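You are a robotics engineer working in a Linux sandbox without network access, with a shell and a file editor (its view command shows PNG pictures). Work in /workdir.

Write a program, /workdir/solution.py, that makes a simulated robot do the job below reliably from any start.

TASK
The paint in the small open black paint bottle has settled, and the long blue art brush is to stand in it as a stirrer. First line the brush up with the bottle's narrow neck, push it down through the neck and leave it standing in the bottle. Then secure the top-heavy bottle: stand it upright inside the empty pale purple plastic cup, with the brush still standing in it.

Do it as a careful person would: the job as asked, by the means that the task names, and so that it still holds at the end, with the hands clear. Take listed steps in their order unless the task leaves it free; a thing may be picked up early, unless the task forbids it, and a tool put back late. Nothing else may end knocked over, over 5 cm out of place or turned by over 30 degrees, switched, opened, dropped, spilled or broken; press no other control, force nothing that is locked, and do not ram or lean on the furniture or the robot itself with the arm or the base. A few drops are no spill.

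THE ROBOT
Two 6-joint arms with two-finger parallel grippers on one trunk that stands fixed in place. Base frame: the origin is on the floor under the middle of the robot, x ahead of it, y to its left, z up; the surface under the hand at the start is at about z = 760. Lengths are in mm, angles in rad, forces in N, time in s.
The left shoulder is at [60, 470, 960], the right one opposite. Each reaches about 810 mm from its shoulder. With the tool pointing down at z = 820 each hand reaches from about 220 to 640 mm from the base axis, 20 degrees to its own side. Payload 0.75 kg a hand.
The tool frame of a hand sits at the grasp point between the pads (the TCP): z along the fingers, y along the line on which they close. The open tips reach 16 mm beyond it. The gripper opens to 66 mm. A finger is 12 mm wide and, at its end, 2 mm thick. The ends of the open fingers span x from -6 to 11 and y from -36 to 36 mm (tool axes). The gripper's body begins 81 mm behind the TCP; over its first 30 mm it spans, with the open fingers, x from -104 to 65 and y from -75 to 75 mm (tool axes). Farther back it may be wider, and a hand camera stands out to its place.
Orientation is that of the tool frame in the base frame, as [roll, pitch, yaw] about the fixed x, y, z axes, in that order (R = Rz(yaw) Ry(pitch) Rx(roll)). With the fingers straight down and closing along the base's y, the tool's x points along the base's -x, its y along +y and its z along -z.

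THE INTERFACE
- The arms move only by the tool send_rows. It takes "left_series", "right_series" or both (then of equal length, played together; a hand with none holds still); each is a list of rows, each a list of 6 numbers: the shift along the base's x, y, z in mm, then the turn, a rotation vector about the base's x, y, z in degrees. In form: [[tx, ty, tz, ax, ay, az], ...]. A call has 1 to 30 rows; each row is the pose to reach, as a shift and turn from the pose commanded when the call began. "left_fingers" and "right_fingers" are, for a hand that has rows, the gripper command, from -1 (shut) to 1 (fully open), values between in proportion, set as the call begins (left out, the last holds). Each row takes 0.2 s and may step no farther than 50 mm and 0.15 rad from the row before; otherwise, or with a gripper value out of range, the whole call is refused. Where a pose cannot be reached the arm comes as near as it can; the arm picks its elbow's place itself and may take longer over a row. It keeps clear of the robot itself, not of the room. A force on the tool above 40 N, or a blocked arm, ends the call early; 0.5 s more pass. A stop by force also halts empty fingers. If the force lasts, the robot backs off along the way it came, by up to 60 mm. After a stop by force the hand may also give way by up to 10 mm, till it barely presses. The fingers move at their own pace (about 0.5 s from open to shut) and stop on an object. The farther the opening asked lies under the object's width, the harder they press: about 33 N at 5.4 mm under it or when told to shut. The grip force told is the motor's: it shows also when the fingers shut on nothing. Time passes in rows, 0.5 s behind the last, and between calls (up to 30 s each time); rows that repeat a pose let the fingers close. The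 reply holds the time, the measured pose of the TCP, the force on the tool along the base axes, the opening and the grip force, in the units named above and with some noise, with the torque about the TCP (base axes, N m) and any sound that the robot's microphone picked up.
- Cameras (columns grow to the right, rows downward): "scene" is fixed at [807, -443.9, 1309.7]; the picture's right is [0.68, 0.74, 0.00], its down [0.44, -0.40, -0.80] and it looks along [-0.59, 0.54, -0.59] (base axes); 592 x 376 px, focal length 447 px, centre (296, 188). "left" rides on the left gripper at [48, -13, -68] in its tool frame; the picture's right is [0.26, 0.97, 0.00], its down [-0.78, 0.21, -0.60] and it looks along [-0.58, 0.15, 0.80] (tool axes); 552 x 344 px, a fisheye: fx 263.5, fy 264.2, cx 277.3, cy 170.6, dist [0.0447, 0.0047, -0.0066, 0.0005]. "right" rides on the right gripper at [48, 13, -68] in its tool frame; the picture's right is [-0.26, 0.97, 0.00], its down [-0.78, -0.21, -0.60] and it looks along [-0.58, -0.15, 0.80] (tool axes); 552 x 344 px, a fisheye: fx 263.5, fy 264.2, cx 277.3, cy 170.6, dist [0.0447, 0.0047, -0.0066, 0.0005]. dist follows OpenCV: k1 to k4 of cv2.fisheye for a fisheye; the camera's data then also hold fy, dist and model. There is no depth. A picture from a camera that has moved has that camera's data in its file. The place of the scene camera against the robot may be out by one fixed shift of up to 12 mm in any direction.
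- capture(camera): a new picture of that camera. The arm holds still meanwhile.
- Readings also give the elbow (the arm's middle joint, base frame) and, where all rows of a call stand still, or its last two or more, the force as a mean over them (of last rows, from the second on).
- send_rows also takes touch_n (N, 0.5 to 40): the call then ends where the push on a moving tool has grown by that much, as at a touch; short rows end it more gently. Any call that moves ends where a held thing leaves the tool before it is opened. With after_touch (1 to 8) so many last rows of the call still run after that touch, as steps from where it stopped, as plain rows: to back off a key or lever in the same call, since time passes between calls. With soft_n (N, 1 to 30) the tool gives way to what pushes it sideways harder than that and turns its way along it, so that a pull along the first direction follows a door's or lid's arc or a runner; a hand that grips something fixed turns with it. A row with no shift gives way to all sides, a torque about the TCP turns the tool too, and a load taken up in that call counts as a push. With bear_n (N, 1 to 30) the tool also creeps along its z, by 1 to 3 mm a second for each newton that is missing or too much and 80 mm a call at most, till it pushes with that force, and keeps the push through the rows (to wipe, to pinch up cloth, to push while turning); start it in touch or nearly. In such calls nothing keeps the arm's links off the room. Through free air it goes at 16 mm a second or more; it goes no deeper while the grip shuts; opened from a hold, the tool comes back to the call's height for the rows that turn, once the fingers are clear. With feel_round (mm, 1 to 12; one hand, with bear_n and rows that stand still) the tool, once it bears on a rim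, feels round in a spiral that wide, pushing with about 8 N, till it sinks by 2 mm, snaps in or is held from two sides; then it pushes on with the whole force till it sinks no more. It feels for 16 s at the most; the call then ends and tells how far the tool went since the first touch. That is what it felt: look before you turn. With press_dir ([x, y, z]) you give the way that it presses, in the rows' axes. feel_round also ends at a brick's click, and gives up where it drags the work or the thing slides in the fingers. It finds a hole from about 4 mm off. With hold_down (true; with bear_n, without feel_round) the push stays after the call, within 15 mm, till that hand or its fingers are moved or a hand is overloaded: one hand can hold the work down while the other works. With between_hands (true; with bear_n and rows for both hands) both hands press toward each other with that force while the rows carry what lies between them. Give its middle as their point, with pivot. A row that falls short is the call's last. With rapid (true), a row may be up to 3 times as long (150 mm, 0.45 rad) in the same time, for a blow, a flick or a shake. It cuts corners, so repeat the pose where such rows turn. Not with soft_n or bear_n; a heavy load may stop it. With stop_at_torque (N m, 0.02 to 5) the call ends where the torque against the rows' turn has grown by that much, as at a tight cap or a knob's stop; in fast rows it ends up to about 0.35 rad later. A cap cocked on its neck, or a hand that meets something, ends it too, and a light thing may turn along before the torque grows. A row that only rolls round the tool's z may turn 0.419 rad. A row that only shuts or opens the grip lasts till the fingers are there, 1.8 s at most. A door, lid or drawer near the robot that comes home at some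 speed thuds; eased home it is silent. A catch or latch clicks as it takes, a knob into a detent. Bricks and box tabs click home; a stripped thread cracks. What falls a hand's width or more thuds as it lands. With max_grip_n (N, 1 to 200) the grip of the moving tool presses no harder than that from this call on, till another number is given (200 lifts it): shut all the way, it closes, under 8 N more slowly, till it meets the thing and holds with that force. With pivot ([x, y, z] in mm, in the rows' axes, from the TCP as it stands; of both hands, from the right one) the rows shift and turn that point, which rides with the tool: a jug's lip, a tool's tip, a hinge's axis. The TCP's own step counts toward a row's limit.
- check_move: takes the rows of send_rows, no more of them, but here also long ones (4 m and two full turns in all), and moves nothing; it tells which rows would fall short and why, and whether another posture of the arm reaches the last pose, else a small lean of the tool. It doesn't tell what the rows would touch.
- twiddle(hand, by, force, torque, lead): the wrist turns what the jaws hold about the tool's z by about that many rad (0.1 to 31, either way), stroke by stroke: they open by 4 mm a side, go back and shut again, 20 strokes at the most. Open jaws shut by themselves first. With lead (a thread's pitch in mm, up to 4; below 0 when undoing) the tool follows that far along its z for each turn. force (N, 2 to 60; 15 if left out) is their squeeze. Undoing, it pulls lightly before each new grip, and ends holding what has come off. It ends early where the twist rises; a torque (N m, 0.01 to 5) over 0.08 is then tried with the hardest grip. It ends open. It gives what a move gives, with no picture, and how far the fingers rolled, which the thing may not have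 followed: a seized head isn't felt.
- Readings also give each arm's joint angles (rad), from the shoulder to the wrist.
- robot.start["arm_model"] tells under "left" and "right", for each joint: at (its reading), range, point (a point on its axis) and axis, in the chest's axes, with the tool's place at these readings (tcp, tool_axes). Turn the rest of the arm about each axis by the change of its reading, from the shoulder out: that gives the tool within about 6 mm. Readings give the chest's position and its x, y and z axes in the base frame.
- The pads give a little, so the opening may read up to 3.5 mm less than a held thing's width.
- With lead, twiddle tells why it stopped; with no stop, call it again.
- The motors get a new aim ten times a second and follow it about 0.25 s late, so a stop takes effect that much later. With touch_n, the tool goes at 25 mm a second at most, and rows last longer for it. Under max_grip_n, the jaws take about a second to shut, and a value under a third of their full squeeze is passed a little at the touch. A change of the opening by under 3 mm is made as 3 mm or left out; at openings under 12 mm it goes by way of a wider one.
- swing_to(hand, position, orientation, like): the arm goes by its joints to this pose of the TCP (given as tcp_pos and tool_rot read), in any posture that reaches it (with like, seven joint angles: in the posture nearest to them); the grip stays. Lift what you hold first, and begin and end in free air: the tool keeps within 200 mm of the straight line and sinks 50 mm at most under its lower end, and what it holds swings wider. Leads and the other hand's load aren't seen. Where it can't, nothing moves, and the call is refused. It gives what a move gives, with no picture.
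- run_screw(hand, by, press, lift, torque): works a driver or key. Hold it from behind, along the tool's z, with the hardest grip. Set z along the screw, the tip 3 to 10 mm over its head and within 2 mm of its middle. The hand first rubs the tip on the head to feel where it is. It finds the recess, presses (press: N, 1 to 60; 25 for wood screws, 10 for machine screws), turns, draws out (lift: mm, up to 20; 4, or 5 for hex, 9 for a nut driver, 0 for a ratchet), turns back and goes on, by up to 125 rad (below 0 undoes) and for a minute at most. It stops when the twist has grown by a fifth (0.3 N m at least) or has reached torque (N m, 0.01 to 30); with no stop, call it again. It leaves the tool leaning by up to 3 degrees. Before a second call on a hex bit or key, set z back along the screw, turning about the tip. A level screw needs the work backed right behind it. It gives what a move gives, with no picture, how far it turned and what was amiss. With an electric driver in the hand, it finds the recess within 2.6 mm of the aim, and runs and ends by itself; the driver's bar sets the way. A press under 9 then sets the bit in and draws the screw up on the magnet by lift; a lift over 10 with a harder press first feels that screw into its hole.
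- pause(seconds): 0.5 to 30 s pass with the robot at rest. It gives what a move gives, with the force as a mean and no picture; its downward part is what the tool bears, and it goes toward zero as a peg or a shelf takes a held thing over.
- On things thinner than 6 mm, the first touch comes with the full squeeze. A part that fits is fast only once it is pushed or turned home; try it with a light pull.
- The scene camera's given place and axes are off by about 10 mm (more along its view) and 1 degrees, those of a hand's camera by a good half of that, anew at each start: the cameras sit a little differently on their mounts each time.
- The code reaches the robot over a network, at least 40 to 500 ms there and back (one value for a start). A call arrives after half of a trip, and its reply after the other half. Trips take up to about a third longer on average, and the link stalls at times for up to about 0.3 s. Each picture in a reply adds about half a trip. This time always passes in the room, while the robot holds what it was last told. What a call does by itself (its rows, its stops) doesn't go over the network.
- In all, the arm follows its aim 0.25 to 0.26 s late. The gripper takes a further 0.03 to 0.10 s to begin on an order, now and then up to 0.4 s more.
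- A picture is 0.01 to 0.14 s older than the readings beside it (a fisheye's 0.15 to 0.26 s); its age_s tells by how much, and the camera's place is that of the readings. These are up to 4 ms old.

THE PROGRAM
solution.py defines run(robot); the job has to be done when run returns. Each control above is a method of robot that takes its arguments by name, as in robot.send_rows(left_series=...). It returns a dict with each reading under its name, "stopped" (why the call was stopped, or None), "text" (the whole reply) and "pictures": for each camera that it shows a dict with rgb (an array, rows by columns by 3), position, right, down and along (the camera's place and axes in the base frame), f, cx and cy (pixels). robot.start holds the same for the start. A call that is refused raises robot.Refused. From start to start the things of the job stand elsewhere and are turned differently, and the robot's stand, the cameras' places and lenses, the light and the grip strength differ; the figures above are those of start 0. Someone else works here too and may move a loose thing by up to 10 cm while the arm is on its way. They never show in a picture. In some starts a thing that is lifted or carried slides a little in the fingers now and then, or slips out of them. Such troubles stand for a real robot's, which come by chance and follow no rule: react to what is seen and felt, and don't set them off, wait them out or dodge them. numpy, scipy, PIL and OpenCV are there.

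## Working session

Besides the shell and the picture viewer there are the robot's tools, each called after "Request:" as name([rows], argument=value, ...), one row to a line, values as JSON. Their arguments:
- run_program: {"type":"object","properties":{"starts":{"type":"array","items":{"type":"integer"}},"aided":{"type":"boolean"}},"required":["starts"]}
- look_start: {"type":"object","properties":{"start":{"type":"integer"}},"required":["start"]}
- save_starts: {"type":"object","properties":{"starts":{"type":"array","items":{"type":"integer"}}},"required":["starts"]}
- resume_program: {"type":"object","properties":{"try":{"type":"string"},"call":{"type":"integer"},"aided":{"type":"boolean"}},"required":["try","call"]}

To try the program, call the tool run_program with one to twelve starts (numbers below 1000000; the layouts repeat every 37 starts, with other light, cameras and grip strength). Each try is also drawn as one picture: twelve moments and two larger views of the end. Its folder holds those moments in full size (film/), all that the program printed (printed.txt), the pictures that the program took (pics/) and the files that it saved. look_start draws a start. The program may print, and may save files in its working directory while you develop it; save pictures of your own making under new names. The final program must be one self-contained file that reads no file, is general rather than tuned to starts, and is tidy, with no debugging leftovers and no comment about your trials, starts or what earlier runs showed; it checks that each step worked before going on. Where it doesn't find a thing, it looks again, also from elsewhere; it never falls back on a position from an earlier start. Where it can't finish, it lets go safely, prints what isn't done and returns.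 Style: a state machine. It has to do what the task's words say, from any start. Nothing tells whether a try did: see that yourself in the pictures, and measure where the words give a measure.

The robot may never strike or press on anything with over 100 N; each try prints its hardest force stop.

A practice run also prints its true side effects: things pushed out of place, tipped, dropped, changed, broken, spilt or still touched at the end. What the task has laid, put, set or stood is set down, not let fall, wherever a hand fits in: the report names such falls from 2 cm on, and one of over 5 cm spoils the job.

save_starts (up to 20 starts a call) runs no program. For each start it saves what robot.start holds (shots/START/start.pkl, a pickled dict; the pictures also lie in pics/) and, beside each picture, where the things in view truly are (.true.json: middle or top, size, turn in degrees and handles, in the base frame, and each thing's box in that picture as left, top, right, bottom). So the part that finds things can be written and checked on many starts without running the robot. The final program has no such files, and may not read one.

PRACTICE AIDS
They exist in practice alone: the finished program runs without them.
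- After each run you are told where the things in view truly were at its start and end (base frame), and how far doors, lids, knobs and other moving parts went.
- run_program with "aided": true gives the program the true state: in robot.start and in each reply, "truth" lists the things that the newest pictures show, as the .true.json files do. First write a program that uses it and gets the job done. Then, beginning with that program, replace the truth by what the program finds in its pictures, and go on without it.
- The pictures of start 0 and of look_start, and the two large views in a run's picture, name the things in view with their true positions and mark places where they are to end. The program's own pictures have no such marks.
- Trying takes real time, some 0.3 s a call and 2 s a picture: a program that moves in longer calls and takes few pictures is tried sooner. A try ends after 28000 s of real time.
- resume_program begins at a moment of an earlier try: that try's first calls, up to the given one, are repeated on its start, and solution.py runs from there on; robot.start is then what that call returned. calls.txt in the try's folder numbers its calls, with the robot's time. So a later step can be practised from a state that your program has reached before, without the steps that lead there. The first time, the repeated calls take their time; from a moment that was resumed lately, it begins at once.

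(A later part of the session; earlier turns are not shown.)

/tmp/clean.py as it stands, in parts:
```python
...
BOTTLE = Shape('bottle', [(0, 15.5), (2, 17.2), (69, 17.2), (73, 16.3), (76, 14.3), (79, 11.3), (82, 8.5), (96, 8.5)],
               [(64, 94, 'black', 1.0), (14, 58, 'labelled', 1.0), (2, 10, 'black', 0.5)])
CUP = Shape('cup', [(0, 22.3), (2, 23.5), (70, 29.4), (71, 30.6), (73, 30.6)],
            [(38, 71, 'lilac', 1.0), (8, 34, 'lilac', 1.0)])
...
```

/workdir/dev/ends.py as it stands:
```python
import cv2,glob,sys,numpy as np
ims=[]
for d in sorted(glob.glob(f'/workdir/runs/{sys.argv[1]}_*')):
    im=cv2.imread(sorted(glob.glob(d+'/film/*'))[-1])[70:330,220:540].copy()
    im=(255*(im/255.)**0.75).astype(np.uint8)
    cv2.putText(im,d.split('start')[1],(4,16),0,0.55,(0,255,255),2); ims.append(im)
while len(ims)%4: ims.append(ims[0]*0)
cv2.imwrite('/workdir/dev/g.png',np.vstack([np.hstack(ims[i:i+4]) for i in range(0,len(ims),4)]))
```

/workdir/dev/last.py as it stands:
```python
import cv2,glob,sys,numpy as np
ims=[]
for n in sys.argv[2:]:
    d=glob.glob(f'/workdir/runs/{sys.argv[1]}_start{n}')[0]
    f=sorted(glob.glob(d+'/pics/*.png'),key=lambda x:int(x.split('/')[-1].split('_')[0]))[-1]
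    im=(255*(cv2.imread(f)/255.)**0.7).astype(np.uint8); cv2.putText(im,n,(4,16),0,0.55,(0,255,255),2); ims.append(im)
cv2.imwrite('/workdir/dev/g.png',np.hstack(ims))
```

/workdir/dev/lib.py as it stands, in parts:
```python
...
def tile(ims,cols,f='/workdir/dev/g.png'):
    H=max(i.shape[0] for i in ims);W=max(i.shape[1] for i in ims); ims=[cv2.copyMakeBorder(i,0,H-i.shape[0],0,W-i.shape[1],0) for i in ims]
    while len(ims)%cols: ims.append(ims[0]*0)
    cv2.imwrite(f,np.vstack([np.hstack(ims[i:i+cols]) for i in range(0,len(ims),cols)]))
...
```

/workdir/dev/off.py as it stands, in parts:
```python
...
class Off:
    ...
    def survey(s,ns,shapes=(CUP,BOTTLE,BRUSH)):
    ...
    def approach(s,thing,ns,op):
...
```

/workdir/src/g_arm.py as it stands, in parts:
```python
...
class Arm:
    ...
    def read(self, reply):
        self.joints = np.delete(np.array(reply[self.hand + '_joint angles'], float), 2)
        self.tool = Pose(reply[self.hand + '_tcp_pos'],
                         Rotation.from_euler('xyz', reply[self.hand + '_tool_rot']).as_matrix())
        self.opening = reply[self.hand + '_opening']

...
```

View /workdir/dev/g.png

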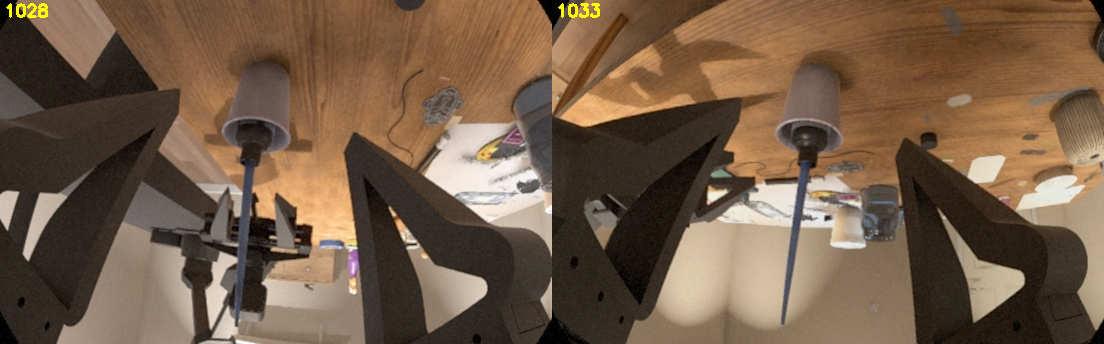

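Request:
run_program(starts=[2001,2002,2003,2004,2005,2006,2007,2008,2009,2010,2011,2012])

```text
start 2001: the program ran to its end; ended at 329 s after 236 calls; force stops 0; side effects: none; picture: runs/042_start2001/film.png
truly, at the start (base frame, mm): art brush middle [368.0, -207.0, 765.0], turned 178.0 degrees; paint black top [382.0, 142.0, 764.0], turned 28.0 degrees; black paint bottle middle [382.0, 142.0, 808.0], turned 28.0 degrees; lilac cup top [298.0, 23.0, 764.0], turned 174.0 degrees; marker pen cap middle [342.0, 338.0, 877.0], turned 90.0 degrees; marker pen cap middle [327.0, 352.0, 877.0], turned 90.0 degrees; marker pen middle [342.0, 338.0, 827.0], turned 90.0 degrees; marker pen middle [327.0, 352.0, 827.0], turned 90.0 degrees; pen pot middle [350.0, 360.0, 809.0], turned 90.0 degrees; ball of twine middle [480.0, 350.0, 795.0], turned 90.0 degrees; lid middle [520.0, 140.0, 768.0], turned 90.0 degrees; plastic cup middle [298.0, 23.0, 797.0], turned 174.0 degrees; slop tub middle [370.0, 500.0, 817.0], turned 90.0 degrees; lid middle [600.0, 470.0, 852.0], turned 90.0 degrees; blank tag middle [660.0, 245.0, 761.0], turned 90.0 degrees; grey paint bottle middle [600.0, 470.0, 808.0], turned 90.0 degrees
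truly, at the end (base frame, mm): art brush middle [301.0, 25.0, 880.0], turned 175.0 degrees; paint black top [298.0, 26.0, 768.0], turned 53.0 degrees; black paint bottle middle [298.0, 26.0, 812.0], turned 53.0 degrees; lilac cup top [299.0, 23.0, 764.0], turned 174.0 degrees; marker pen cap middle [327.0, 352.0, 877.0], turned 90.0 degrees; marker pen cap middle [342.0, 338.0, 877.0], turned 90.0 degrees; marker pen middle [327.0, 352.0, 827.0], turned 90.0 degrees; marker pen middle [342.0, 338.0, 827.0], turned 90.0 degrees; slop tub middle [370.0, 500.0, 817.0], turned 90.0 degrees; pen pot middle [350.0, 360.0, 809.0], turned 90.0 degrees; ball of twine middle [480.0, 350.0, 795.0], turned 90.0 degrees; punch lever middle [593.0, -270.0, 826.0], turned to -0.0 degrees (shut 0.0, open 24.0)
truly, parts that move: punch lever turns from 0 (shut) to 24 (open) degrees: -0 at the start, -0 to -0 on the way, -0 at the end; punch pin slides from 0 (shut) to 6 (open) mm: -0 at the start, -0 to -0 on the way, -0 at the end
pick_brush: the brush is not where it was expected
The brush stands in the bottle, and the bottle stands in the cup.

start 2002: the program ran to its end; ended at 594 s after 370 calls; force stops 0; side effects: none; picture: runs/042_start2002/film.png
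truly, at the start (base frame, mm): art brush middle [446.0, -58.0, 765.0], turned 122.0 degrees; paint black top [500.0, 181.0, 764.0], turned 29.0 degrees; black paint bottle middle [500.0, 181.0, 808.0], turned 29.0 degrees; lilac cup top [388.0, 142.0, 764.0], turned 141.0 degrees; marker pen cap middle [342.0, 438.0, 877.0], turned 90.0 degrees; marker pen cap middle [327.0, 452.0, 877.0], turned 90.0 degrees; marker pen middle [342.0, 438.0, 827.0], turned 90.0 degrees; lid middle [520.0, 240.0, 768.0], turned 90.0 degrees; plastic cup middle [388.0, 142.0, 797.0], turned 141.0 degrees; marker pen middle [327.0, 452.0, 827.0], turned 90.0 degrees; ball of twine middle [480.0, 450.0, 795.0], turned 90.0 degrees; pen pot middle [350.0, 460.0, 809.0], turned 90.0 degrees; blank tag middle [660.0, 345.0, 761.0], turned 90.0 degrees; punch lever middle [593.0, -170.0, 826.0], turned to -0.0 degrees (shut 0.0, open 24.0); black lacing cord middle [560.0, -5.0, 761.0]; lid middle [600.0, 570.0, 852.0], turned 90.0 degrees
truly, at the end (base frame, mm): art brush middle [388.0, 138.0, 880.0], turned 127.0 degrees; paint black top [387.0, 140.0, 768.0], turned 11.0 degrees; black paint bottle middle [387.0, 140.0, 812.0], turned 11.0 degrees; lilac cup top [385.0, 142.0, 764.0], turned 145.0 degrees; marker pen cap middle [327.0, 452.0, 877.0], turned 90.0 degrees; marker pen cap middle [342.0, 438.0, 877.0], turned 90.0 degrees; marker pen middle [327.0, 452.0, 827.0], turned 90.0 degrees; marker pen middle [342.0, 438.0, 827.0], turned 90.0 degrees; pen pot middle [350.0, 460.0, 809.0], turned 90.0 degrees; slop tub middle [370.0, 600.0, 817.0], turned 90.0 degrees; ball of twine middle [480.0, 450.0, 795.0], turned 90.0 degrees; lid middle [600.0, 570.0, 852.0], turned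 90.0 degrees; plastic cup middle [385.0, 142.0, 797.0], turned 145.0 degrees
truly, parts that move: punch lever turns from 0 (shut) to 24 (open) degrees: -0 at the start, -0 to -0 on the way, -0 at the end
carry_bottle: the bottle has slipped out of the fingers
carry_bottle: the bottle has slipped out of the fingers
carry_bottle: the bottle has slipped out of the fingers
The brush stands in the bottle, and the bottle stands in the cup.

start 2003: the program ran to its end; ended at 762 s after 639 calls; force stops 0; side effects: none; picture: runs/042_start2003/film.png
truly, at the start (base frame, mm): art brush middle [499.0, -158.0, 765.0], turned -97.0 degrees; paint black top [451.0, 55.0, 764.0], turned -95.0 degrees; black paint bottle middle [451.0, 55.0, 808.0], turned -95.0 degrees; lilac cup top [387.0, -43.0, 764.0], turned -75.0 degrees; plastic cup middle [387.0, -43.0, 797.0], turned -75.0 degrees; punch lever middle [643.0, -220.0, 826.0], turned to -0.0 degrees (shut 0.0, open 24.0); marker pen middle [392.0, 388.0, 827.0], turned 90.0 degrees; black lacing cord middle [610.0, -55.0, 761.0]; marker pen middle [377.0, 402.0, 827.0], turned 90.0 degrees; pen pot middle [400.0, 410.0, 809.0], turned 90.0 degrees; lid middle [570.0, 190.0, 768.0], turned 90.0 degrees; lever punch middle [652.0, -220.0, 782.0], turned 90.0 degrees; awl middle [668.0, -92.0, 767.0], turned -93.0 degrees
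truly, at the end (base frame, mm): art brush middle [396.0, -41.0, 879.0], turned -141.0 degrees; paint black top [393.0, -43.0, 768.0], turned -96.0 degrees; black paint bottle middle [393.0, -43.0, 812.0], turned -96.0 degrees; lilac cup top [388.0, -43.0, 764.0], turned -74.0 degrees; ball of twine middle [530.0, 400.0, 795.0], turned 90.0 degrees
truly, parts that move: punch lever turns from 0 (shut) to 24 (open) degrees: -0 at the start, -0 to -0 on the way, -0 at the end; punch pin slides from 0 (shut) to 6 (open) mm: -0 at the start, -0 to -0 on the way, -0 at the end
pick_brush: the brush is not where it was expected
lift_bottle: the bottle has moved
lift_bottle: the bottle has moved
carry_bottle: the bottle has slipped out of the fingers
carry_bottle: the bottle has slipped out of the fingers
carry_bottle: the bottle has slipped out of the fingers
The brush stands in the bottle, and the bottle stands in the cup.

start 2004: the program ran to its end; ended at 228 s after 176 calls; force stops 0; side effects: none; picture: runs/042_start2004/film.png
truly, at the start (base frame, mm): art brush middle [430.0, -120.0, 765.0], turned -119.0 degrees; paint black top [477.0, 57.0, 764.0], turned 175.0 degrees; black paint bottle middle [477.0, 57.0, 808.0], turned 175.0 degrees; lilac cup top [305.0, 86.0, 764.0], turned -160.0 degrees; plastic cup middle [305.0, 86.0, 797.0], turned -160.0 degrees; marker pen cap middle [342.0, 438.0, 877.0], turned 90.0 degrees; marker pen cap middle [327.0, 452.0, 877.0], turned 90.0 degrees; punch lever middle [593.0, -170.0, 826.0], turned to -0.0 degrees (shut 0.0, open 24.0); lid middle [520.0, 240.0, 768.0], turned 90.0 degrees; marker pen middle [342.0, 438.0, 827.0], turned 90.0 degrees; marker pen middle [327.0,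 452.0, 827.0], turned 90.0 degrees; black lacing cord middle [560.0, -5.0, 761.0]; pen pot middle [350.0, 460.0, 809.0], turned 90.0 degrees; lever punch middle [602.0, -170.0, 782.0], turned 90.0 degrees; mask cut-out middle [595.0, 95.0, 761.0], turned -180.0 degrees; awl middle [618.0, -42.0, 767.0], turned -93.0 degrees
truly, at the end (base frame, mm): art brush middle [308.0, 81.0, 881.0], turned 77.0 degrees; paint black top [309.0, 83.0, 768.0], turned 174.0 degrees; black paint bottle middle [309.0, 83.0, 812.0], turned 174.0 degrees; lilac cup top [305.0, 86.0, 764.0], turned -160.0 degrees; marker pen cap middle [327.0, 452.0, 877.0], turned 90.0 degrees; marker pen cap middle [342.0, 438.0, 877.0], turned 90.0 degrees; marker pen middle [327.0, 452.0, 827.0], turned 90.0 degrees; marker pen middle [342.0, 438.0, 827.0], turned 90.0 degrees; pen pot middle [350.0, 460.0, 809.0], turned 90.0 degrees; slop tub middle [370.0, 600.0, 817.0], turned 90.0 degrees; ball of twine middle [480.0, 450.0, 795.0], turned 90.0 degrees; lid middle [600.0, 570.0, 852.0], turned 90.0 degrees; lid middle [600.0, 640.0, 852.0], turned 90.0 degrees; lid middle [520.0, 240.0, 768.0], turned 90.0 degrees
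truly, parts that move: punch lever turns from 0 (shut) to 24 (open) degrees: -0 at the start, -0 to -0 on the way, -0 at the end; punch pin slides from 0 (shut) to 6 (open) mm: -0 at the start, -0 to -0 on the way, -0 at the end
The brush stands in the bottle, and the bottle stands in the cup.

start 2005: the program ran to its end; ended at 337 s after 238 calls; force stops 0; side effects: none; picture: runs/042_start2005/film.png
truly, at the start (base frame, mm): art brush middle [452.0, -194.0, 765.0], turned 88.0 degrees; paint black top [436.0, 97.0, 764.0], turned -83.0 degrees; black paint bottle middle [436.0, 97.0, 808.0], turned -83.0 degrees; lilac cup top [309.0, -53.0, 764.0], turned 6.0 degrees; marker pen cap middle [342.0, 338.0, 877.0], turned 90.0 degrees; marker pen cap middle [327.0, 352.0, 877.0], turned 90.0 degrees; marker pen middle [342.0, 338.0, 827.0], turned 90.0 degrees; marker pen middle [327.0, 352.0, 827.0], turned 90.0 degrees; plastic cup middle [309.0, -53.0, 797.0], turned 6.0 degrees; pen pot middle [350.0, 360.0, 809.0], turned 90.0 degrees; ball of twine middle [480.0, 350.0, 795.0], turned 90.0 degrees; lid middle [520.0, 140.0, 768.0], turned 90.0 degrees; slop tub middle [370.0, 500.0, 817.0], turned 90.0 degrees; lid middle [600.0, 470.0, 852.0], turned 90.0 degrees; blank tag middle [660.0, 245.0, 761.0], turned 90.0 degrees; mask cut-out middle [595.0, -5.0, 761.0], turned -180.0 degrees
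truly, at the end (base frame, mm): art brush middle [308.0, -52.0, 880.0], turned 4.0 degrees; paint black top [311.0, -52.0, 768.0], turned -62.0 degrees; black paint bottle middle [311.0, -52.0, 812.0], turned -62.0 degrees; lilac cup top [309.0, -53.0, 764.0], turned 5.0 degrees; punch lever middle [593.0, -270.0, 826.0], turned to -0.0 degrees (shut 0.0, open 24.0)
truly, parts that move: punch lever turns from 0 (shut) to 24 (open) degrees: -0 at the start, -0 to -0 on the way, -0 at the end; punch pin slides from 0 (shut) to 6 (open) mm: -0 at the start, -0 to -0 on the way, -0 at the end
pick_brush: the brush is not where it was expected
The brush stands in the bottle, and the bottle stands in the cup.

start 2006: the program ran to its end; ended at 262 s after 178 calls; force stops 0; side effects: none; picture: runs/042_start2006/film.png
truly, at the start (base frame, mm): art brush middle [490.0, -189.0, 765.0], turned -86.0 degrees; paint black top [424.0, 116.0, 764.0], turned -23.0 degrees; black paint bottle middle [424.0, 116.0, 808.0], turned -23.0 degrees; lilac cup top [351.0, -69.0, 764.0], turned 81.0 degrees; plastic cup middle [351.0, -69.0, 797.0], turned 81.0 degrees; marker pen cap middle [342.0, 338.0, 877.0], turned 90.0 degrees; marker pen cap middle [327.0, 352.0, 877.0], turned 90.0 degrees; marker pen middle [342.0, 338.0, 827.0], turned 90.0 degrees; marker pen middle [327.0, 352.0, 827.0], turned 90.0 degrees; lid middle [520.0, 140.0, 768.0], turned 90.0 degrees; pen pot middle [350.0, 360.0, 809.0], turned 90.0 degrees; ball of twine middle [480.0, 350.0, 795.0], turned 90.0 degrees; black lacing cord middle [560.0, -105.0, 761.0]; punch lever middle [593.0, -270.0, 826.0], turned to -0.0 degrees (shut 0.0, open 24.0); mask cut-out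 middle [595.0, -5.0, 761.0], turned -180.0 degrees; awl middle [618.0, -142.0, 767.0], turned -93.0 degrees
truly, at the end (base frame, mm): art brush middle [354.0, -72.0, 881.0], turned 101.0 degrees; paint black top [353.0, -70.0, 768.0], turned -74.0 degrees; black paint bottle middle [353.0, -70.0, 812.0], turned -74.0 degrees; lilac cup top [351.0, -69.0, 764.0], turned 81.0 degrees; marker pen cap middle [327.0, 352.0, 877.0], turned 90.0 degrees; marker pen cap middle [342.0, 338.0, 877.0], turned 90.0 degrees; marker pen middle [342.0, 338.0, 827.0], turned 90.0 degrees; slop tub middle [370.0, 500.0, 817.0], turned 90.0 degrees; pen pot middle [350.0, 360.0, 809.0], turned 90.0 degrees; ball of twine middle [480.0, 350.0, 795.0], turned 90.0 degrees; punch lever middle [593.0, -270.0, 826.0], turned to -0.0 degrees (shut 0.0, open 24.0)
truly, parts that move: punch lever turns from 0 (shut) to 24 (open) degrees: -0 at the start, -0 to -0 on the way, -0 at the end; punch pin slides from 0 (shut) to 6 (open) mm: -0 at the start, -0 to -0 on the way, -0 at the end
The brush stands in the bottle, and the bottle stands in the cup.

start 2007: the program ran to its end; ended at 524 s after 288 calls; force stops 0; side effects: none; picture: runs/042_start2007/film.png
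truly, at the start (base frame, mm): art brush middle [351.0, -72.0, 765.0], turned 138.0 degrees; paint black top [480.0, 199.0, 764.0], turned -60.0 degrees; black paint bottle middle [480.0, 199.0, 808.0], turned -60.0 degrees; lilac cup top [327.0, 101.0, 764.0], turned -100.0 degrees; marker pen cap middle [342.0, 338.0, 877.0], turned 90.0 degrees; marker pen cap middle [327.0, 352.0, 877.0], turned 90.0 degrees; marker pen middle [342.0, 338.0, 827.0], turned 90.0 degrees; marker pen middle [327.0, 352.0, 827.0], turned 90.0 degrees; pen pot middle [350.0, 360.0, 809.0], turned 90.0 degrees; plastic cup middle [327.0, 101.0, 797.0], turned -100.0 degrees; ball of twine middle [480.0, 350.0, 795.0], turned 90.0 degrees; slop tub middle [370.0, 500.0, 817.0], turned 90.0 degrees; black lacing cord middle [560.0, -105.0, 761.0]; lid middle [520.0, 140.0, 768.0], turned 90.0 degrees; lid middle [600.0, 470.0, 852.0], turned 90.0 degrees; mask cut-out middle [595.0, -5.0, 761.0], turned -180.0 degrees
truly, at the end (base frame, mm): art brush middle [330.0, 97.0, 881.0], turned 53.0 degrees; paint black top [331.0, 99.0, 768.0], turned -122.0 degrees; black paint bottle middle [331.0, 99.0, 812.0], turned -122.0 degrees; lilac cup top [327.0, 101.0, 764.0], turned -100.0 degrees; marker pen cap middle [327.0, 352.0, 877.0], turned 90.0 degrees; marker pen cap middle [342.0, 338.0, 877.0], turned 90.0 degrees; marker pen middle [327.0, 352.0, 827.0], turned 90.0 degrees; marker pen middle [342.0, 338.0, 827.0], turned 90.0 degrees; pen pot middle [350.0, 360.0, 809.0], turned 90.0 degrees; ball of twine middle [480.0, 350.0, 795.0], turned 90.0 degrees; punch lever middle [593.0, -270.0, 826.0], turned to -0.0 degrees (shut 0.0, open 24.0)
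truly, parts that move: punch lever turns from 0 (shut) to 24 (open) degrees: -0 at the start, -0 to -0 on the way, -0 at the end; punch pin slides from 0 (shut) to 6 (open) mm: -0 at the start, -0 to -0 on the way, -0 at the end
pick_brush: the brush is not where it was expected
The brush stands in the bottle, and the bottle stands in the cup.

start 2008: the program ran to its end; ended at 248 s after 182 calls; force stops 0; side effects: none; picture: runs/042_start2008/film.png
truly, at the start (base frame, mm): art brush middle [421.0, -187.0, 765.0], turned -170.0 degrees; paint black top [441.0, 55.0, 764.0], turned -139.0 degrees; black paint bottle middle [441.0, 55.0, 808.0], turned -139.0 degrees; lilac cup top [416.0, -98.0, 764.0], turned -78.0 degrees; marker pen cap middle [342.0, 288.0, 877.0], turned 90.0 degrees; marker pen cap middle [327.0, 302.0, 877.0], turned 90.0 degrees; marker pen middle [342.0, 288.0, 827.0], turned 90.0 degrees; marker pen middle [327.0, 302.0, 827.0], turned 90.0 degrees; lid middle [520.0, 90.0, 768.0], turned 90.0 degrees; pen pot middle [350.0, 310.0, 809.0], turned 90.0 degrees; plastic cup middle [416.0, -98.0, 797.0], turned -78.0 degrees; ball of twine middle [480.0, 300.0, 795.0], turned 90.0 degrees; mask cut-out middle [595.0, -55.0, 761.0], turned -180.0 degrees; slop tub middle [370.0, 450.0, 817.0], turned 90.0 degrees; blank tag middle [660.0, 195.0, 761.0], turned 90.0 degrees; black lacing cord middle [560.0, -155.0, 761.0]
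truly, at the end (base frame, mm): art brush middle [411.0, -103.0, 881.0], turned 40.0 degrees; paint black top [413.0, -101.0, 768.0], turned 173.0 degrees; black paint bottle middle [413.0, -101.0, 812.0], turned 173.0 degrees; lilac cup top [416.0, -98.0, 764.0], turned -79.0 degrees; slop tub middle [370.0, 450.0, 817.0], turned 90.0 degrees; marker pen middle [327.0, 302.0, 827.0], turned 90.0 degrees; marker pen middle [342.0, 288.0, 827.0], turned 90.0 degrees; pen pot middle [350.0, 310.0, 809.0], turned 90.0 degrees; ball of twine middle [480.0, 300.0, 795.0], turned 90.0 degrees; punch lever middle [593.0, -320.0, 826.0], turned to -0.0 degrees (shut 0.0, open 24.0); grey paint bottle middle [600.0, 420.0, 808.0], turned 90.0 degrees; white paint bottle middle [600.0, 490.0, 808.0], turned 90.0 degrees
truly, parts that move: punch lever turns from 0 (shut) to 24 (open) degrees: -0 at the start, -0 to -0 on the way, -0 at the end; punch pin slides from 0 (shut) to 6 (open) mm: -0 at the start, -0 to -0 on the way, -0 at the end
The brush stands in the bottle, and the bottle stands in the cup.

start 2009: the program ran to its end; ended at 231 s after 170 calls; force stops 0; side effects: none; picture: runs/042_start2009/film.png
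truly, at the start (base frame, mm): art brush middle [326.0, -157.0, 765.0], turned -105.0 degrees; black paint bottle middle [509.0, 65.0, 808.0], turned -111.0 degrees; lilac cup top [437.0, -107.0, 764.0], turned -16.0 degrees; marker pen cap middle [342.0, 338.0, 877.0], turned 90.0 degrees; marker pen cap middle [327.0, 352.0, 877.0], turned 90.0 degrees; plastic cup middle [437.0, -107.0, 797.0], turned -16.0 degrees; lid middle [520.0, 140.0, 768.0], turned 90.0 degrees; marker pen middle [342.0, 338.0, 827.0], turned 90.0 degrees; marker pen middle [327.0, 352.0, 827.0], turned 90.0 degrees; pen pot middle [350.0, 360.0, 809.0], turned 90.0 degrees; ball of twine middle [480.0, 350.0, 795.0], turned 90.0 degrees; mask cut-out middle [595.0, -5.0, 761.0], turned -180.0 degrees; black lacing cord middle [560.0, -105.0, 761.0]; punch lever middle [593.0, -270.0, 826.0], turned to -0.0 degrees (shut 0.0, open 24.0); blank tag middle [660.0, 245.0, 761.0], turned 90.0 degrees; awl middle [618.0, -142.0, 767.0], turned -93.0 degrees
truly, at the end (base frame, mm): art brush middle [436.0, -108.0, 881.0], turned -21.0 degrees; paint black top [438.0, -110.0, 768.0], turned -141.0 degrees; black paint bottle middle [438.0, -110.0, 812.0], turned -141.0 degrees; lilac cup top [437.0, -107.0, 764.0], turned -16.0 degrees; ball of twine middle [480.0, 350.0, 795.0], turned 90.0 degrees; grey paint bottle middle [600.0, 470.0, 808.0], turned 90.0 degrees; punch lever middle [593.0, -270.0, 826.0], turned to -0.0 degrees (shut 0.0, open 24.0)
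truly, parts that move: punch lever turns from 0 (shut) to 24 (open) degrees: -0 at the start, -0 to -0 on the way, -0 at the end; punch pin slides from 0 (shut) to 6 (open) mm: -0 at the start, -0 to -0 on the way, -0 at the end
The brush stands in the bottle, and the bottle stands in the cup.

start 2010: the program ran to its end; ended at 348 s after 242 calls; force stops 0; side effects: none; picture: runs/042_start2010/film.png
truly, at the start (base frame, mm): art brush middle [391.0, -38.0, 765.0], turned -86.0 degrees; paint black top [442.0, 89.0, 764.0], turned 16.0 degrees; black paint bottle middle [442.0, 89.0, 808.0], turned 16.0 degrees; lilac cup top [325.0, 24.0, 764.0], turned 163.0 degrees; plastic cup middle [325.0, 24.0, 797.0], turned 163.0 degrees; lid middle [520.0, 240.0, 768.0], turned 90.0 degrees; marker pen cap middle [342.0, 438.0, 877.0], turned 90.0 degrees; marker pen cap middle [327.0, 452.0, 877.0], turned 90.0 degrees; marker pen middle [342.0, 438.0, 827.0], turned 90.0 degrees; punch lever middle [593.0, -170.0, 826.0], turned to -0.0 degrees (shut 0.0, open 24.0); mask cut-out middle [595.0, 95.0, 761.0], turned -180.0 degrees; marker pen middle [327.0, 452.0, 827.0], turned 90.0 degrees; black lacing cord middle [560.0, -5.0, 761.0]; pen pot middle [350.0, 460.0, 809.0], turned 90.0 degrees; ball of twine middle [480.0, 450.0, 795.0], turned 90.0 degrees; awl middle [618.0, -42.0, 767.0], turned -93.0 degrees
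truly, at the end (base frame, mm): art brush middle [328.0, 23.0, 881.0], turned -17.0 degrees; paint black top [329.0, 22.0, 768.0], turned 18.0 degrees; black paint bottle middle [329.0, 22.0, 812.0], turned 18.0 degrees; lilac cup top [325.0, 24.0, 764.0], turned 163.0 degrees; marker pen cap middle [327.0, 452.0, 877.0], turned 90.0 degrees; marker pen cap middle [342.0, 438.0, 877.0], turned 90.0 degrees; marker pen middle [327.0, 452.0, 827.0], turned 90.0 degrees; marker pen middle [342.0, 438.0, 827.0], turned 90.0 degrees; pen pot middle [350.0, 460.0, 809.0], turned 90.0 degrees; slop tub middle [370.0, 600.0, 817.0], turned 90.0 degrees; ball of twine middle [480.0, 450.0, 795.0], turned 90.0 degrees; lid middle [520.0, 240.0, 768.0], turned 90.0 degrees
truly, parts that move: punch lever turns from 0 (shut) to 24 (open) degrees: -0 at the start, -0 to -0 on the way, -0 at the end; punch pin slides from 0 (shut) to 6 (open) mm: -0 at the start, -0 to -0 on the way, -0 at the end
pick_brush: the brush is not where it was expected
The brush stands in the bottle, and the bottle stands in the cup.

start 2011: the program ran to its end; ended at 276 s after 179 calls; force stops 0; side effects: none; picture: runs/042_start2011/film.png
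truly, at the start (base frame, mm): art brush middle [423.0, -193.0, 765.0], turned 58.0 degrees; paint black top [418.0, -10.0, 764.0], turned 17.0 degrees; black paint bottle middle [418.0, -10.0, 808.0], turned 17.0 degrees; lilac cup top [392.0, 89.0, 764.0], turned -55.0 degrees; marker pen cap middle [342.0, 338.0, 877.0], turned 90.0 degrees; marker pen cap middle [327.0, 352.0, 877.0], turned 90.0 degrees; plastic cup middle [392.0, 89.0, 797.0], turned -55.0 degrees; marker pen middle [342.0, 338.0, 827.0], turned 90.0 degrees; marker pen middle [327.0, 352.0, 827.0], turned 90.0 degrees; pen pot middle [350.0, 360.0, 809.0], turned 90.0 degrees; lid middle [520.0, 140.0, 768.0], turned 90.0 degrees; ball of twine middle [480.0, 350.0, 795.0], turned 90.0 degrees; punch lever middle [593.0, -270.0, 826.0], turned to -0.0 degrees (shut 0.0, open 24.0); black lacing cord middle [560.0, -105.0, 761.0]; mask cut-out middle [595.0, -5.0, 761.0], turned -180.0 degrees; slop tub middle [370.0, 500.0, 817.0], turned 90.0 degrees
truly, at the end (base frame, mm): art brush middle [390.0, 90.0, 881.0], turned 36.0 degrees; paint black top [391.0, 91.0, 768.0], turned 37.0 degrees; black paint bottle middle [391.0, 91.0, 812.0], turned 37.0 degrees; lilac cup top [392.0, 89.0, 764.0], turned -55.0 degrees; marker pen cap middle [327.0, 352.0, 877.0], turned 90.0 degrees; marker pen cap middle [342.0, 338.0, 877.0], turned 90.0 degrees; marker pen middle [327.0, 352.0, 827.0], turned 90.0 degrees; marker pen middle [342.0, 338.0, 827.0], turned 90.0 degrees; slop tub middle [370.0, 500.0, 817.0], turned 90.0 degrees; pen pot middle [350.0, 360.0, 809.0], turned 90.0 degrees; ball of twine middle [480.0, 350.0, 795.0], turned 90.0 degrees; punch lever middle [593.0, -270.0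, 826.0], turned to -0.0 degrees (shut 0.0, open 24.0)
truly, parts that move: punch lever turns from 0 (shut) to 24 (open) degrees: -0 at the start, -0 to -0 on the way, -0 at the end
The brush stands in the bottle, and the bottle stands in the cup.

start 2012: the program ran to its end; ended at 428 s after 277 calls; force stops 0; side effects: none; picture: runs/042_start2012/film.png
truly, at the start (base frame, mm): art brush middle [483.0, -10.0, 765.0], turned -70.0 degrees; paint black top [374.0, 120.0, 764.0], turned -172.0 degrees; black paint bottle middle [374.0, 120.0, 808.0], turned -172.0 degrees; lilac cup top [374.0, 18.0, 764.0], turned 102.0 degrees; marker pen cap middle [342.0, 338.0, 877.0], turned 90.0 degrees; marker pen cap middle [327.0, 352.0, 877.0], turned 90.0 degrees; marker pen middle [342.0, 338.0, 827.0], turned 90.0 degrees; marker pen middle [327.0, 352.0, 827.0], turned 90.0 degrees; ball of twine middle [480.0, 350.0, 795.0], turned 90.0 degrees; pen pot middle [350.0, 360.0, 809.0], turned 90.0 degrees; lid middle [520.0, 140.0, 768.0], turned 90.0 degrees; slop tub middle [370.0, 500.0, 817.0], turned 90.0 degrees; lid middle [600.0, 470.0, 852.0], turned 90.0 degrees; grey paint bottle middle [600.0, 470.0, 808.0], turned 90.0 degrees; plastic cup middle [374.0, 18.0, 797.0], turned 102.0 degrees; blank tag middle [660.0, 245.0, 761.0], turned 90.0 degrees
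truly, at the end (base frame, mm): art brush middle [376.0, 16.0, 880.0], turned 131.0 degrees; paint black top [374.0, 17.0, 768.0], turned -162.0 degrees; black paint bottle middle [374.0, 17.0, 812.0], turned -162.0 degrees; lilac cup top [374.0, 18.0, 764.0], turned 102.0 degrees; marker pen cap middle [327.0, 352.0, 877.0], turned 90.0 degrees; marker pen cap middle [342.0, 338.0, 877.0], turned 90.0 degrees; marker pen middle [327.0, 352.0, 827.0], turned 90.0 degrees; marker pen middle [342.0, 338.0, 827.0], turned 90.0 degrees; pen pot middle [350.0, 360.0, 809.0], turned 90.0 degrees; punch lever middle [593.0, -270.0, 826.0], turned to -0.0 degrees (shut 0.0, open 24.0)
truly, parts that move: punch lever turns from 0 (shut) to 24 (open) degrees: -0 at the start, -0 to -0 on the way, -0 at the end; punch pin slides from 0 (shut) to 6 (open) mm: -0 at the start, -0 to -0 on the way, -0 at the end
pick_brush: the brush does not show clearly from here
line_up: the pictures do not agree on the brush
The brush stands in the bottle, and the bottle stands in the cup.
```

View /workdir/runs/042_start2003/film.png

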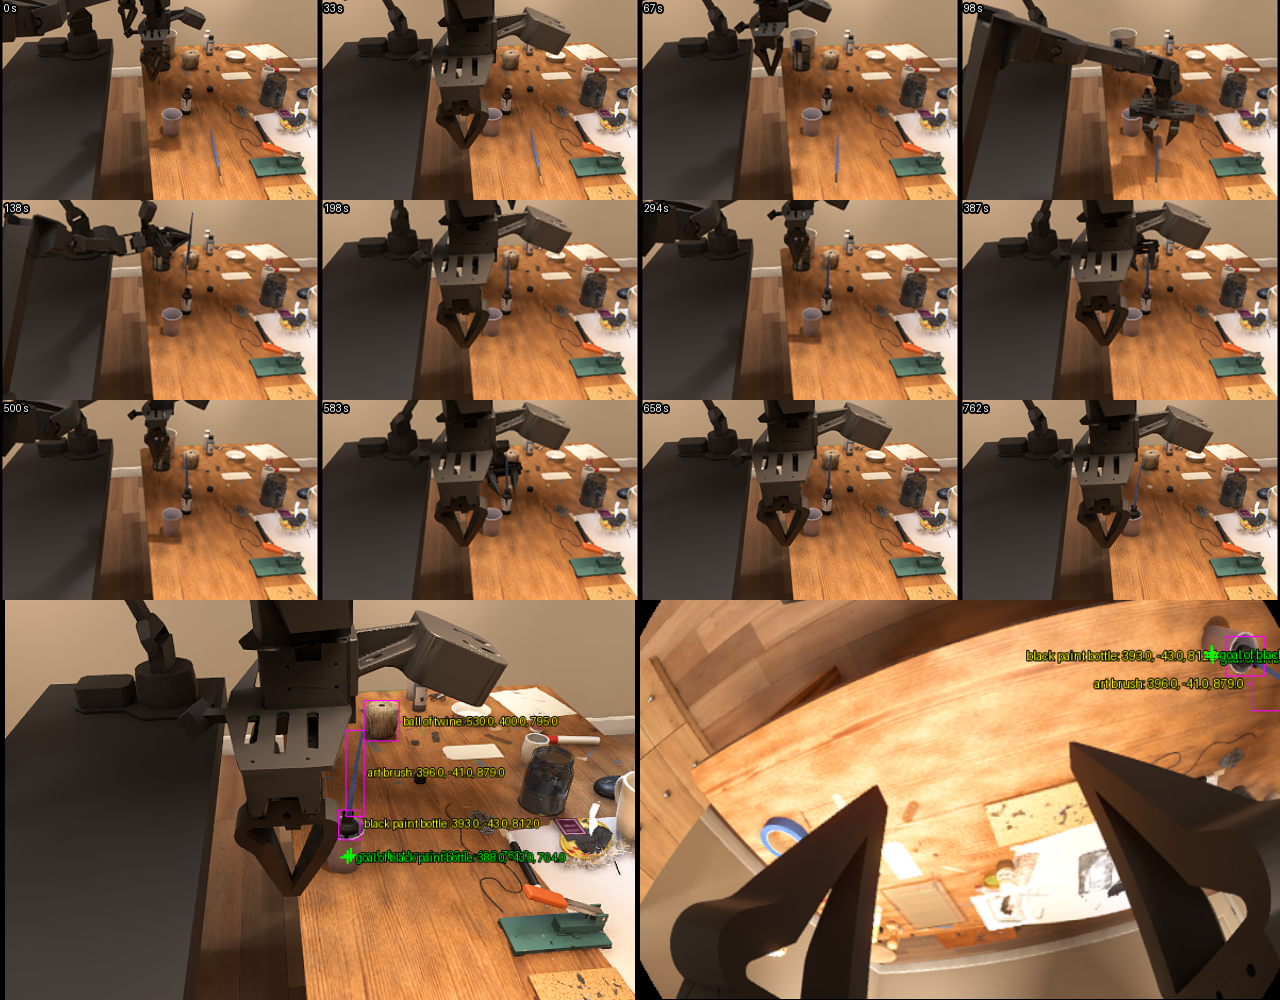

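```bash
cd /workdir && cat dev/sheet.py; ls runs/042_start2003/pics | tr '\n' ' '; echo; head -5 runs/042_start2003/calls.txt; ls runs/042_start2003; cat dev/off.py | head -40
```

```text
import cv2,numpy as np,sys,glob
im=[]
for x in sys.argv[2:]:
    i=cv2.resize(cv2.imread(glob.glob(f'/workdir/runs/{sys.argv[1]}/pics/{int(x):03d}_*.png')[0]),(552,344)); i=(255*(i/255.)**.75).astype(np.uint8); cv2.putText(i,x,(5,20),0,.6,(0,255,0),2); im.append(i)
while len(im)%2: im.append(im[0]*0)
cv2.imwrite('/workdir/dev/g.png',np.vstack([np.hstack(im[k:k+2]) for k in range(0,len(im),2)]))
000_left.json 000_left.png 000_right.json 000_right.png 000_scene.json 000_scene.png 007_right.json 007_right.png 009_right.json 009_right.png 014_right.json 014_right.png 016_right.json 016_right.png 023_left.json 023_left.png 025_left.json 025_left.png 030_left.json 030_left.png 032_left.json 032_left.png 036_scene.json 036_scene.png 041_right.json 041_right.png 045_right.json 045_right.png 055_right.json 055_right.png 057_right.json 057_right.png 062_right.json 062_right.png 064_right.json 064_right.png 069_right.json 069_right.png 071_right.json 071_right.png 078_left.json 078_left.png 080_left.json 080_left.png 085_left.json 085_left.png 087_left.json 087_left.png 092_left.json 092_left.png 094_left.json 094_left.png 098_scene.json 098_scene.png 103_right.json 103_right.png 106_right.json 106_right.png 110_right.json 110_right.png 139_left.json 139_left.png 144_left.json 144_left.png 147_left.json 147_left.png 152_left.json 152_left.png 161_left.json 161_left.png 165_left.json 165_left.png 183_left.json 183_left.png 187_left.json 187_left.png 196_left.json 196_left.png 205_right.json 205_right.png 207_right.json 207_right.png 211_right.json 211_right.png 214_right.json 214_right.png 218_right.json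 218_right.png 220_right.json 220_right.png 224_right.json 224_right.png 227_right.json 227_right.png 233_left.json 233_left.png 235_left.json 235_left.png 240_left.json 240_left.png 242_left.json 242_left.png 246_left.json 246_left.png 248_left.json 248_left.png 252_left.json 252_left.png 255_left.json 255_left.png 258_scene.json 258_scene.png 262_left.json 262_left.png 266_left.json 266_left.png 273_left.json 273_left.png 283_right.json 283_right.png 285_right.json 285_right.png 289_right.json 289_right.png 291_right.json 291_right.png 295_right.json 295_right.png 298_right.json 298_right.png 302_right.json 302_right.png 304_right.json 304_right.png 310_left.json 310_left.png 312_left.json 312_left.png 317_left.json 317_left.png 319_left.json 319_left.png 323_left.json 323_left.png 325_left.json 325_left.png 329_left.json 329_left.png 332_left.json 332_left.png 335_scene.json 335_scene.png 339_left.json 339_left.png 343_left.json 343_left.png 349_left.json 349_left.png 352_left.json 352_left.png 355_left.json 355_left.png 358_left.json 358_left.png 374_right.json 374_right.png 376_right.json 376_right.png 380_right.json 380_right.png 382_right.json 382_right.png 387_right.json 387_right.png 389_right.json 389_right.png 393_right.json 393_right.png 395_right.json 395_right.png 401_left.json 401_left.png 403_left.json 403_left.png 408_left.json 408_left.png 410_left.json 410_left.png 414_left.json 414_left.png 416_left.json 416_left.png 420_left.json 420_left.png 422_left.json 422_left.png 425_scene.json 425_scene.png 429_left.json 429_left.png 433_left.json 433_left.png 438_left.json 438_left.png 441_left.json 441_left.png 445_left.json 445_left.png 449_left.json 449_left.png 452_left.json 452_left.png 468_right.json 468_right.png 470_right.json 470_right.png 474_right.json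 474_right.png 476_right.json 476_right.png 480_right.json 480_right.png 482_right.json 482_right.png 486_right.json 486_right.png 488_right.json 488_right.png 495_left.json 495_left.png 497_left.json 497_left.png 501_left.json 501_left.png 503_left.json 503_left.png 507_left.json 507_left.png 509_left.json 509_left.png 513_left.json 513_left.png 515_left.json 515_left.png 518_scene.json 518_scene.png 522_left.json 522_left.png 526_left.json 526_left.png 531_left.json 531_left.png 534_left.json 534_left.png 537_left.json 537_left.png 541_left.json 541_left.png 544_left.json 544_left.png 559_right.json 559_right.png 561_right.json 561_right.png 565_right.json 565_right.png 568_right.json 568_right.png 572_right.json 572_right.png 574_right.json 574_right.png 578_right.json 578_right.png 580_right.json 580_right.png 586_left.json 586_left.png 588_left.json 588_left.png 592_left.json 592_left.png 594_left.json 594_left.png 598_left.json 598_left.png 601_left.json 601_left.png 605_left.json 605_left.png 607_left.json 607_left.png 610_scene.json 610_scene.png 614_left.json 614_left.png 618_left.json 618_left.png 623_left.json 623_left.png 626_left.json 626_left.png 629_left.json 629_left.png 632_left.json 632_left.png 648_right.json 648_right.png 652_right.json 652_right.png 657_right.json 657_right.png 661_right.json 661_right.png 682_right.json 682_right.png 685_right.json 685_right.png 
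1 1.9 s swing_to
2 2.8 s send_rows
3 3.9 s swing_to
4 4.8 s send_rows
5 6.6 s send_rows
calls.txt
film
film.png
pics
printed.txt
solution.py
exec(open('/workdir/dev/lib.py').read())
class Fake:
    def __init__(s,run): s.run=run; s.start=shot(int(run.split('start')[1]))
    def file(s,n): return glob.glob(f'/workdir/runs/{s.run}/pics/{n:03d}_*.png')[0][:-4]
    def capture(s,camera): return {'pictures':{camera:loadpic(s.file(s.n))}}
class Off:
    def __init__(s,run):
        s.r=Fake(run); s.arms={h:Arm(s.r,h) for h in HANDS}; s.eyes=Eyes(s.r,s.arms)
    def cam(s,n): return s.r.file(n).split('_')[-1]
    def look(s,n,op=66.):
        s.r.n=n; c=s.cam(n)
        if c in s.arms: s.arms[c].opening=op
        return s.eyes.look(c)
    def survey(s,ns,shapes=(CUP,BOTTLE,BRUSH)):
        P={h:[] for h in HANDS}
        for a,b in zip(ns[:-1:2],ns[1::2]): sh=s.look(a,0.); P[s.cam(a)].append((s.look(b),sh))
        vs=[]
        for h in HANDS:
            if P[h] and s.arms[h].blank is None: s.eyes.calibrate(s.arms[h],P[h])
            for w,sh in P[h]: w.fill_from(sh); vs.append(w)
        vs.append(s.look(ns[-1])); f=find_on_table(vs,shapes); s.views=vs
        print('survey',[(k.name,t.middle[:2].round().tolist(),round(float(np.degrees(bearing(t.axis))))) for k,t in f.items()]); return f
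    def approach(s,thing,ns,op):
        arm=s.arms[s.cam(ns[0])]; arm.opening=op; A=Approach(s.eyes,arm,thing,lambda f:Pose()); ims=[]; look=s.eyes.look
        def keep(c): s.v=look(c); return s.v
        s.eyes.look=keep
        for n in ns:
            s.r.n=n
            try: A.look(999.)
            except Setback as e: print(n,e); ims.append(overlay(s.v,[A.thing],1)); break
            t=A.thing; print(n,t.middle,'sup %.2f'%t.support,'err',A.error.place,np.degrees(turn_vector(A.error.axes)),'tcp at height %.0f'%((s.v.tool.place+A.error.place-t.origin)@t.axis)); ims.append(overlay(s.v,[t],1))
        s.eyes.look=look; return ims
```

Request:
save_starts(starts=[2003,2012])

```text
shots/2003: start.pkl, pics/000_scene.true.json, pics/000_right.true.json, pics/000_left.true.json
shots/2012: start.pkl, pics/000_scene.true.json, pics/000_right.true.json, pics/000_left.true.json
```

```bash
cd /workdir && cat > dev/t45.py <<'EOF'
exec(open('/workdir/dev/off.py').read())
O=Off('042_start2003')
O.survey([7,9,14,16,23,25,30,32,36])
f=O.survey([55,57,62,64,69,71,78,80,85,87,92,94,98]); ims=O.approach(f[BOTTLE],[196],50.)
f=O.survey([205,207,211,214,218,220,224,227,233,235,240,242,246,248,252,255,258],(CUP,BOTTLE)); ims+=O.approach(f[BOTTLE],[273],50.)
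f=O.survey([283,285,289,291,295,298,302,304,310,312,317,319,323,325,329,332,335],(CUP,BOTTLE)); ims+=O.approach(f[BOTTLE],[349,352,355,358],50.)
tile(ims,2)
EOF
sleep 20; python dev/t45.py
```

```text
survey [('cup', [390.0, -42.0], 15), ('bottle', [453.0, 56.0], -130), ('brush', [505.0, -127.0], 83)]
survey [('cup', [389.0, -42.0], 11), ('bottle', [452.0, 56.0], -157), ('brush', [451.0, -144.0], 76)]
196 [416.37  29.45 808.  ] sup 0.73 err [ 0.98  0.73 -1.1 ] [-1.06  1.96  0.25] tcp at height 94
survey [('cup', [392.0, -45.0], 66), ('bottle', [455.0, 53.0], -110)]
273 [413.11  38.26 808.  ] sup 0.81 err [1.18 0.41 2.97] [-4.2   1.15  0.25] tcp at height 118
survey [('cup', [390.0, -47.0], -3), ('bottle', [454.0, 50.0], -166)]
349 [425.2   47.74 808.  ] sup 0.86 err [ 0.79  0.07 23.14] [-1.63  0.43  0.16] tcp at height 157
352 [418.98  46.41 808.01] sup 0.77 err [ 0.8   0.07 15.81] [-1.52  1.9   0.18] tcp at height 103
355 [422.25  45.16 808.  ] sup 0.60 err [ 0.8   0.07 14.34] [-2.43  2.37  0.18] tcp at height 91
358 [422.71  45.38 808.  ] sup 0.56 err [ 0.79  0.07 14.2 ] [-3.07  2.33  0.16] tcp at height 93
```

View /workdir/dev/g.png

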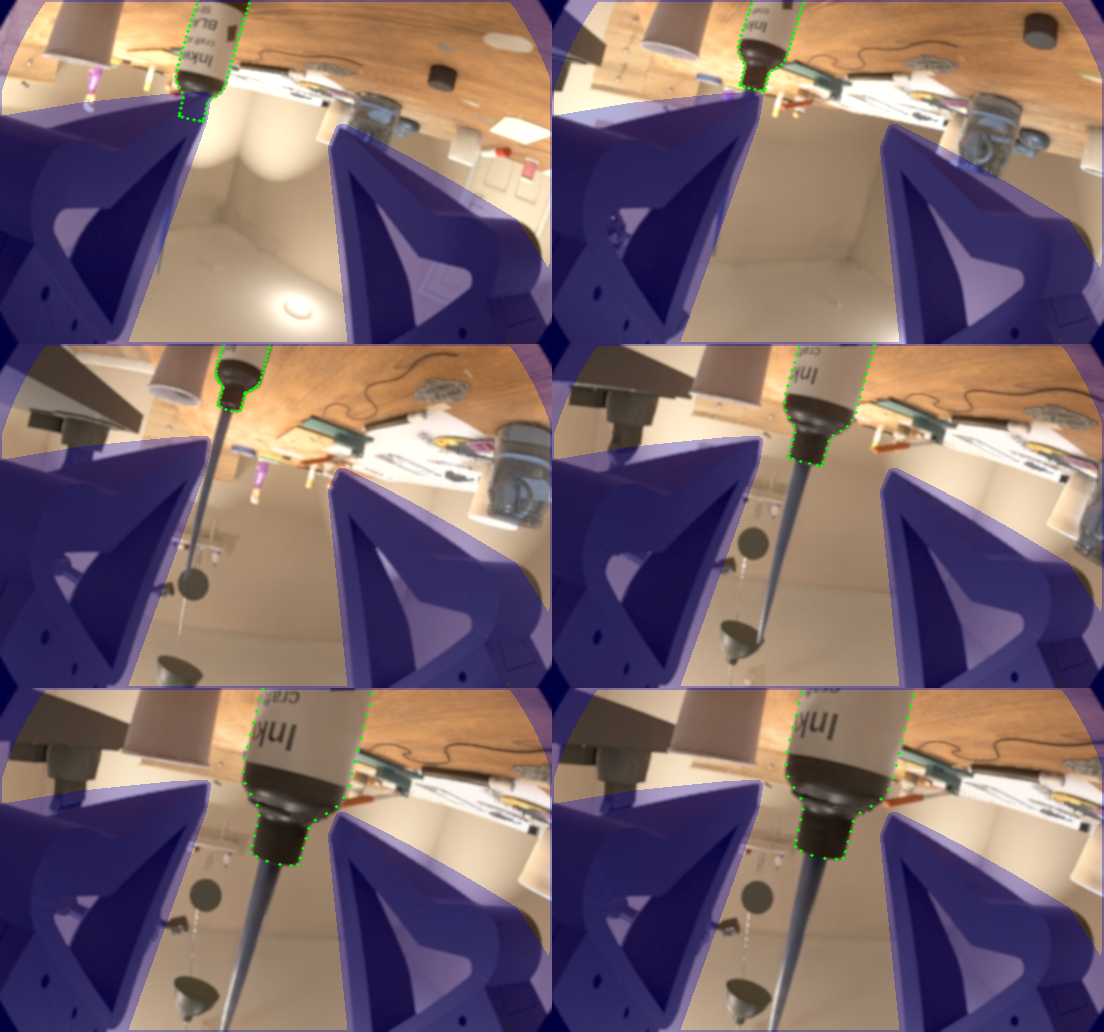

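```bash
cd /workdir && ls runs/042_start2012/pics | grep png | sed 's/.png//' | tr '\n' ' '; python dev/ends.py 042
```

```text
000_left 000_right 000_scene 007_right 009_right 014_right 017_right 024_left 027_left 032_left 034_left 038_scene 043_left 054_right 056_right 061_right 063_right 068_right 071_right 078_left 081_left 086_left 088_left 093_left 095_left 099_scene 104_left 108_left 111_left 134_right 138_right 150_right 152_right 157_right 159_right 164_right 166_right 170_right 172_right 176_scene 193_right 198_right 202_right 207_right 215_right 220_right 239_right 243_right 252_left 255_left 258_left 262_left 278_right 282_right 287_right 292_right 310_right 314_right 
```

View /workdir/dev/g.png

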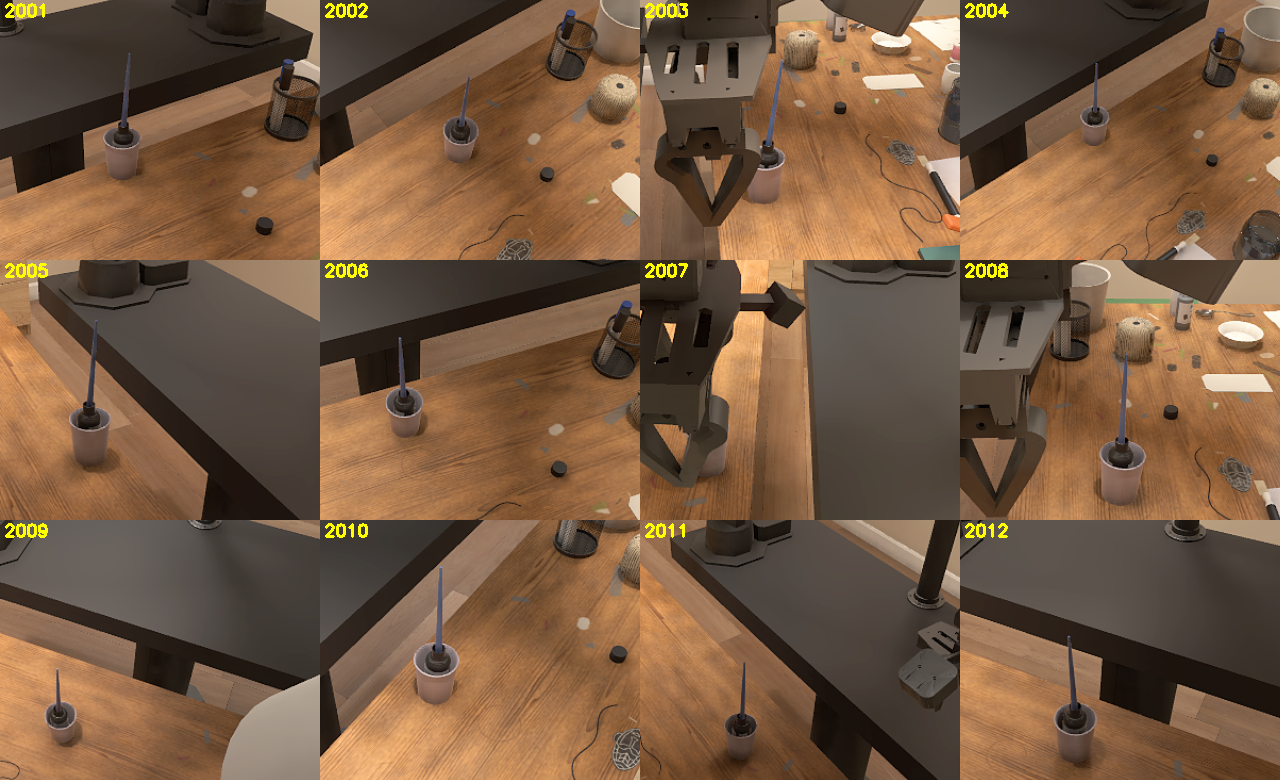

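```bash
cd /workdir && python dev/sheet.py 042_start2012 43 104 134 138 && cp dev/g.png dev/h.png && python dev/last.py 042 2007 && python -c "
import cv2,numpy as np
a=cv2.imread('/workdir/dev/h.png');b=cv2.imread('/workdir/dev/g.png')
cv2.imwrite('/workdir/dev/g.png',np.vstack([a,np.hstack([b,b*0])]))"
```

```text
(no output)
```

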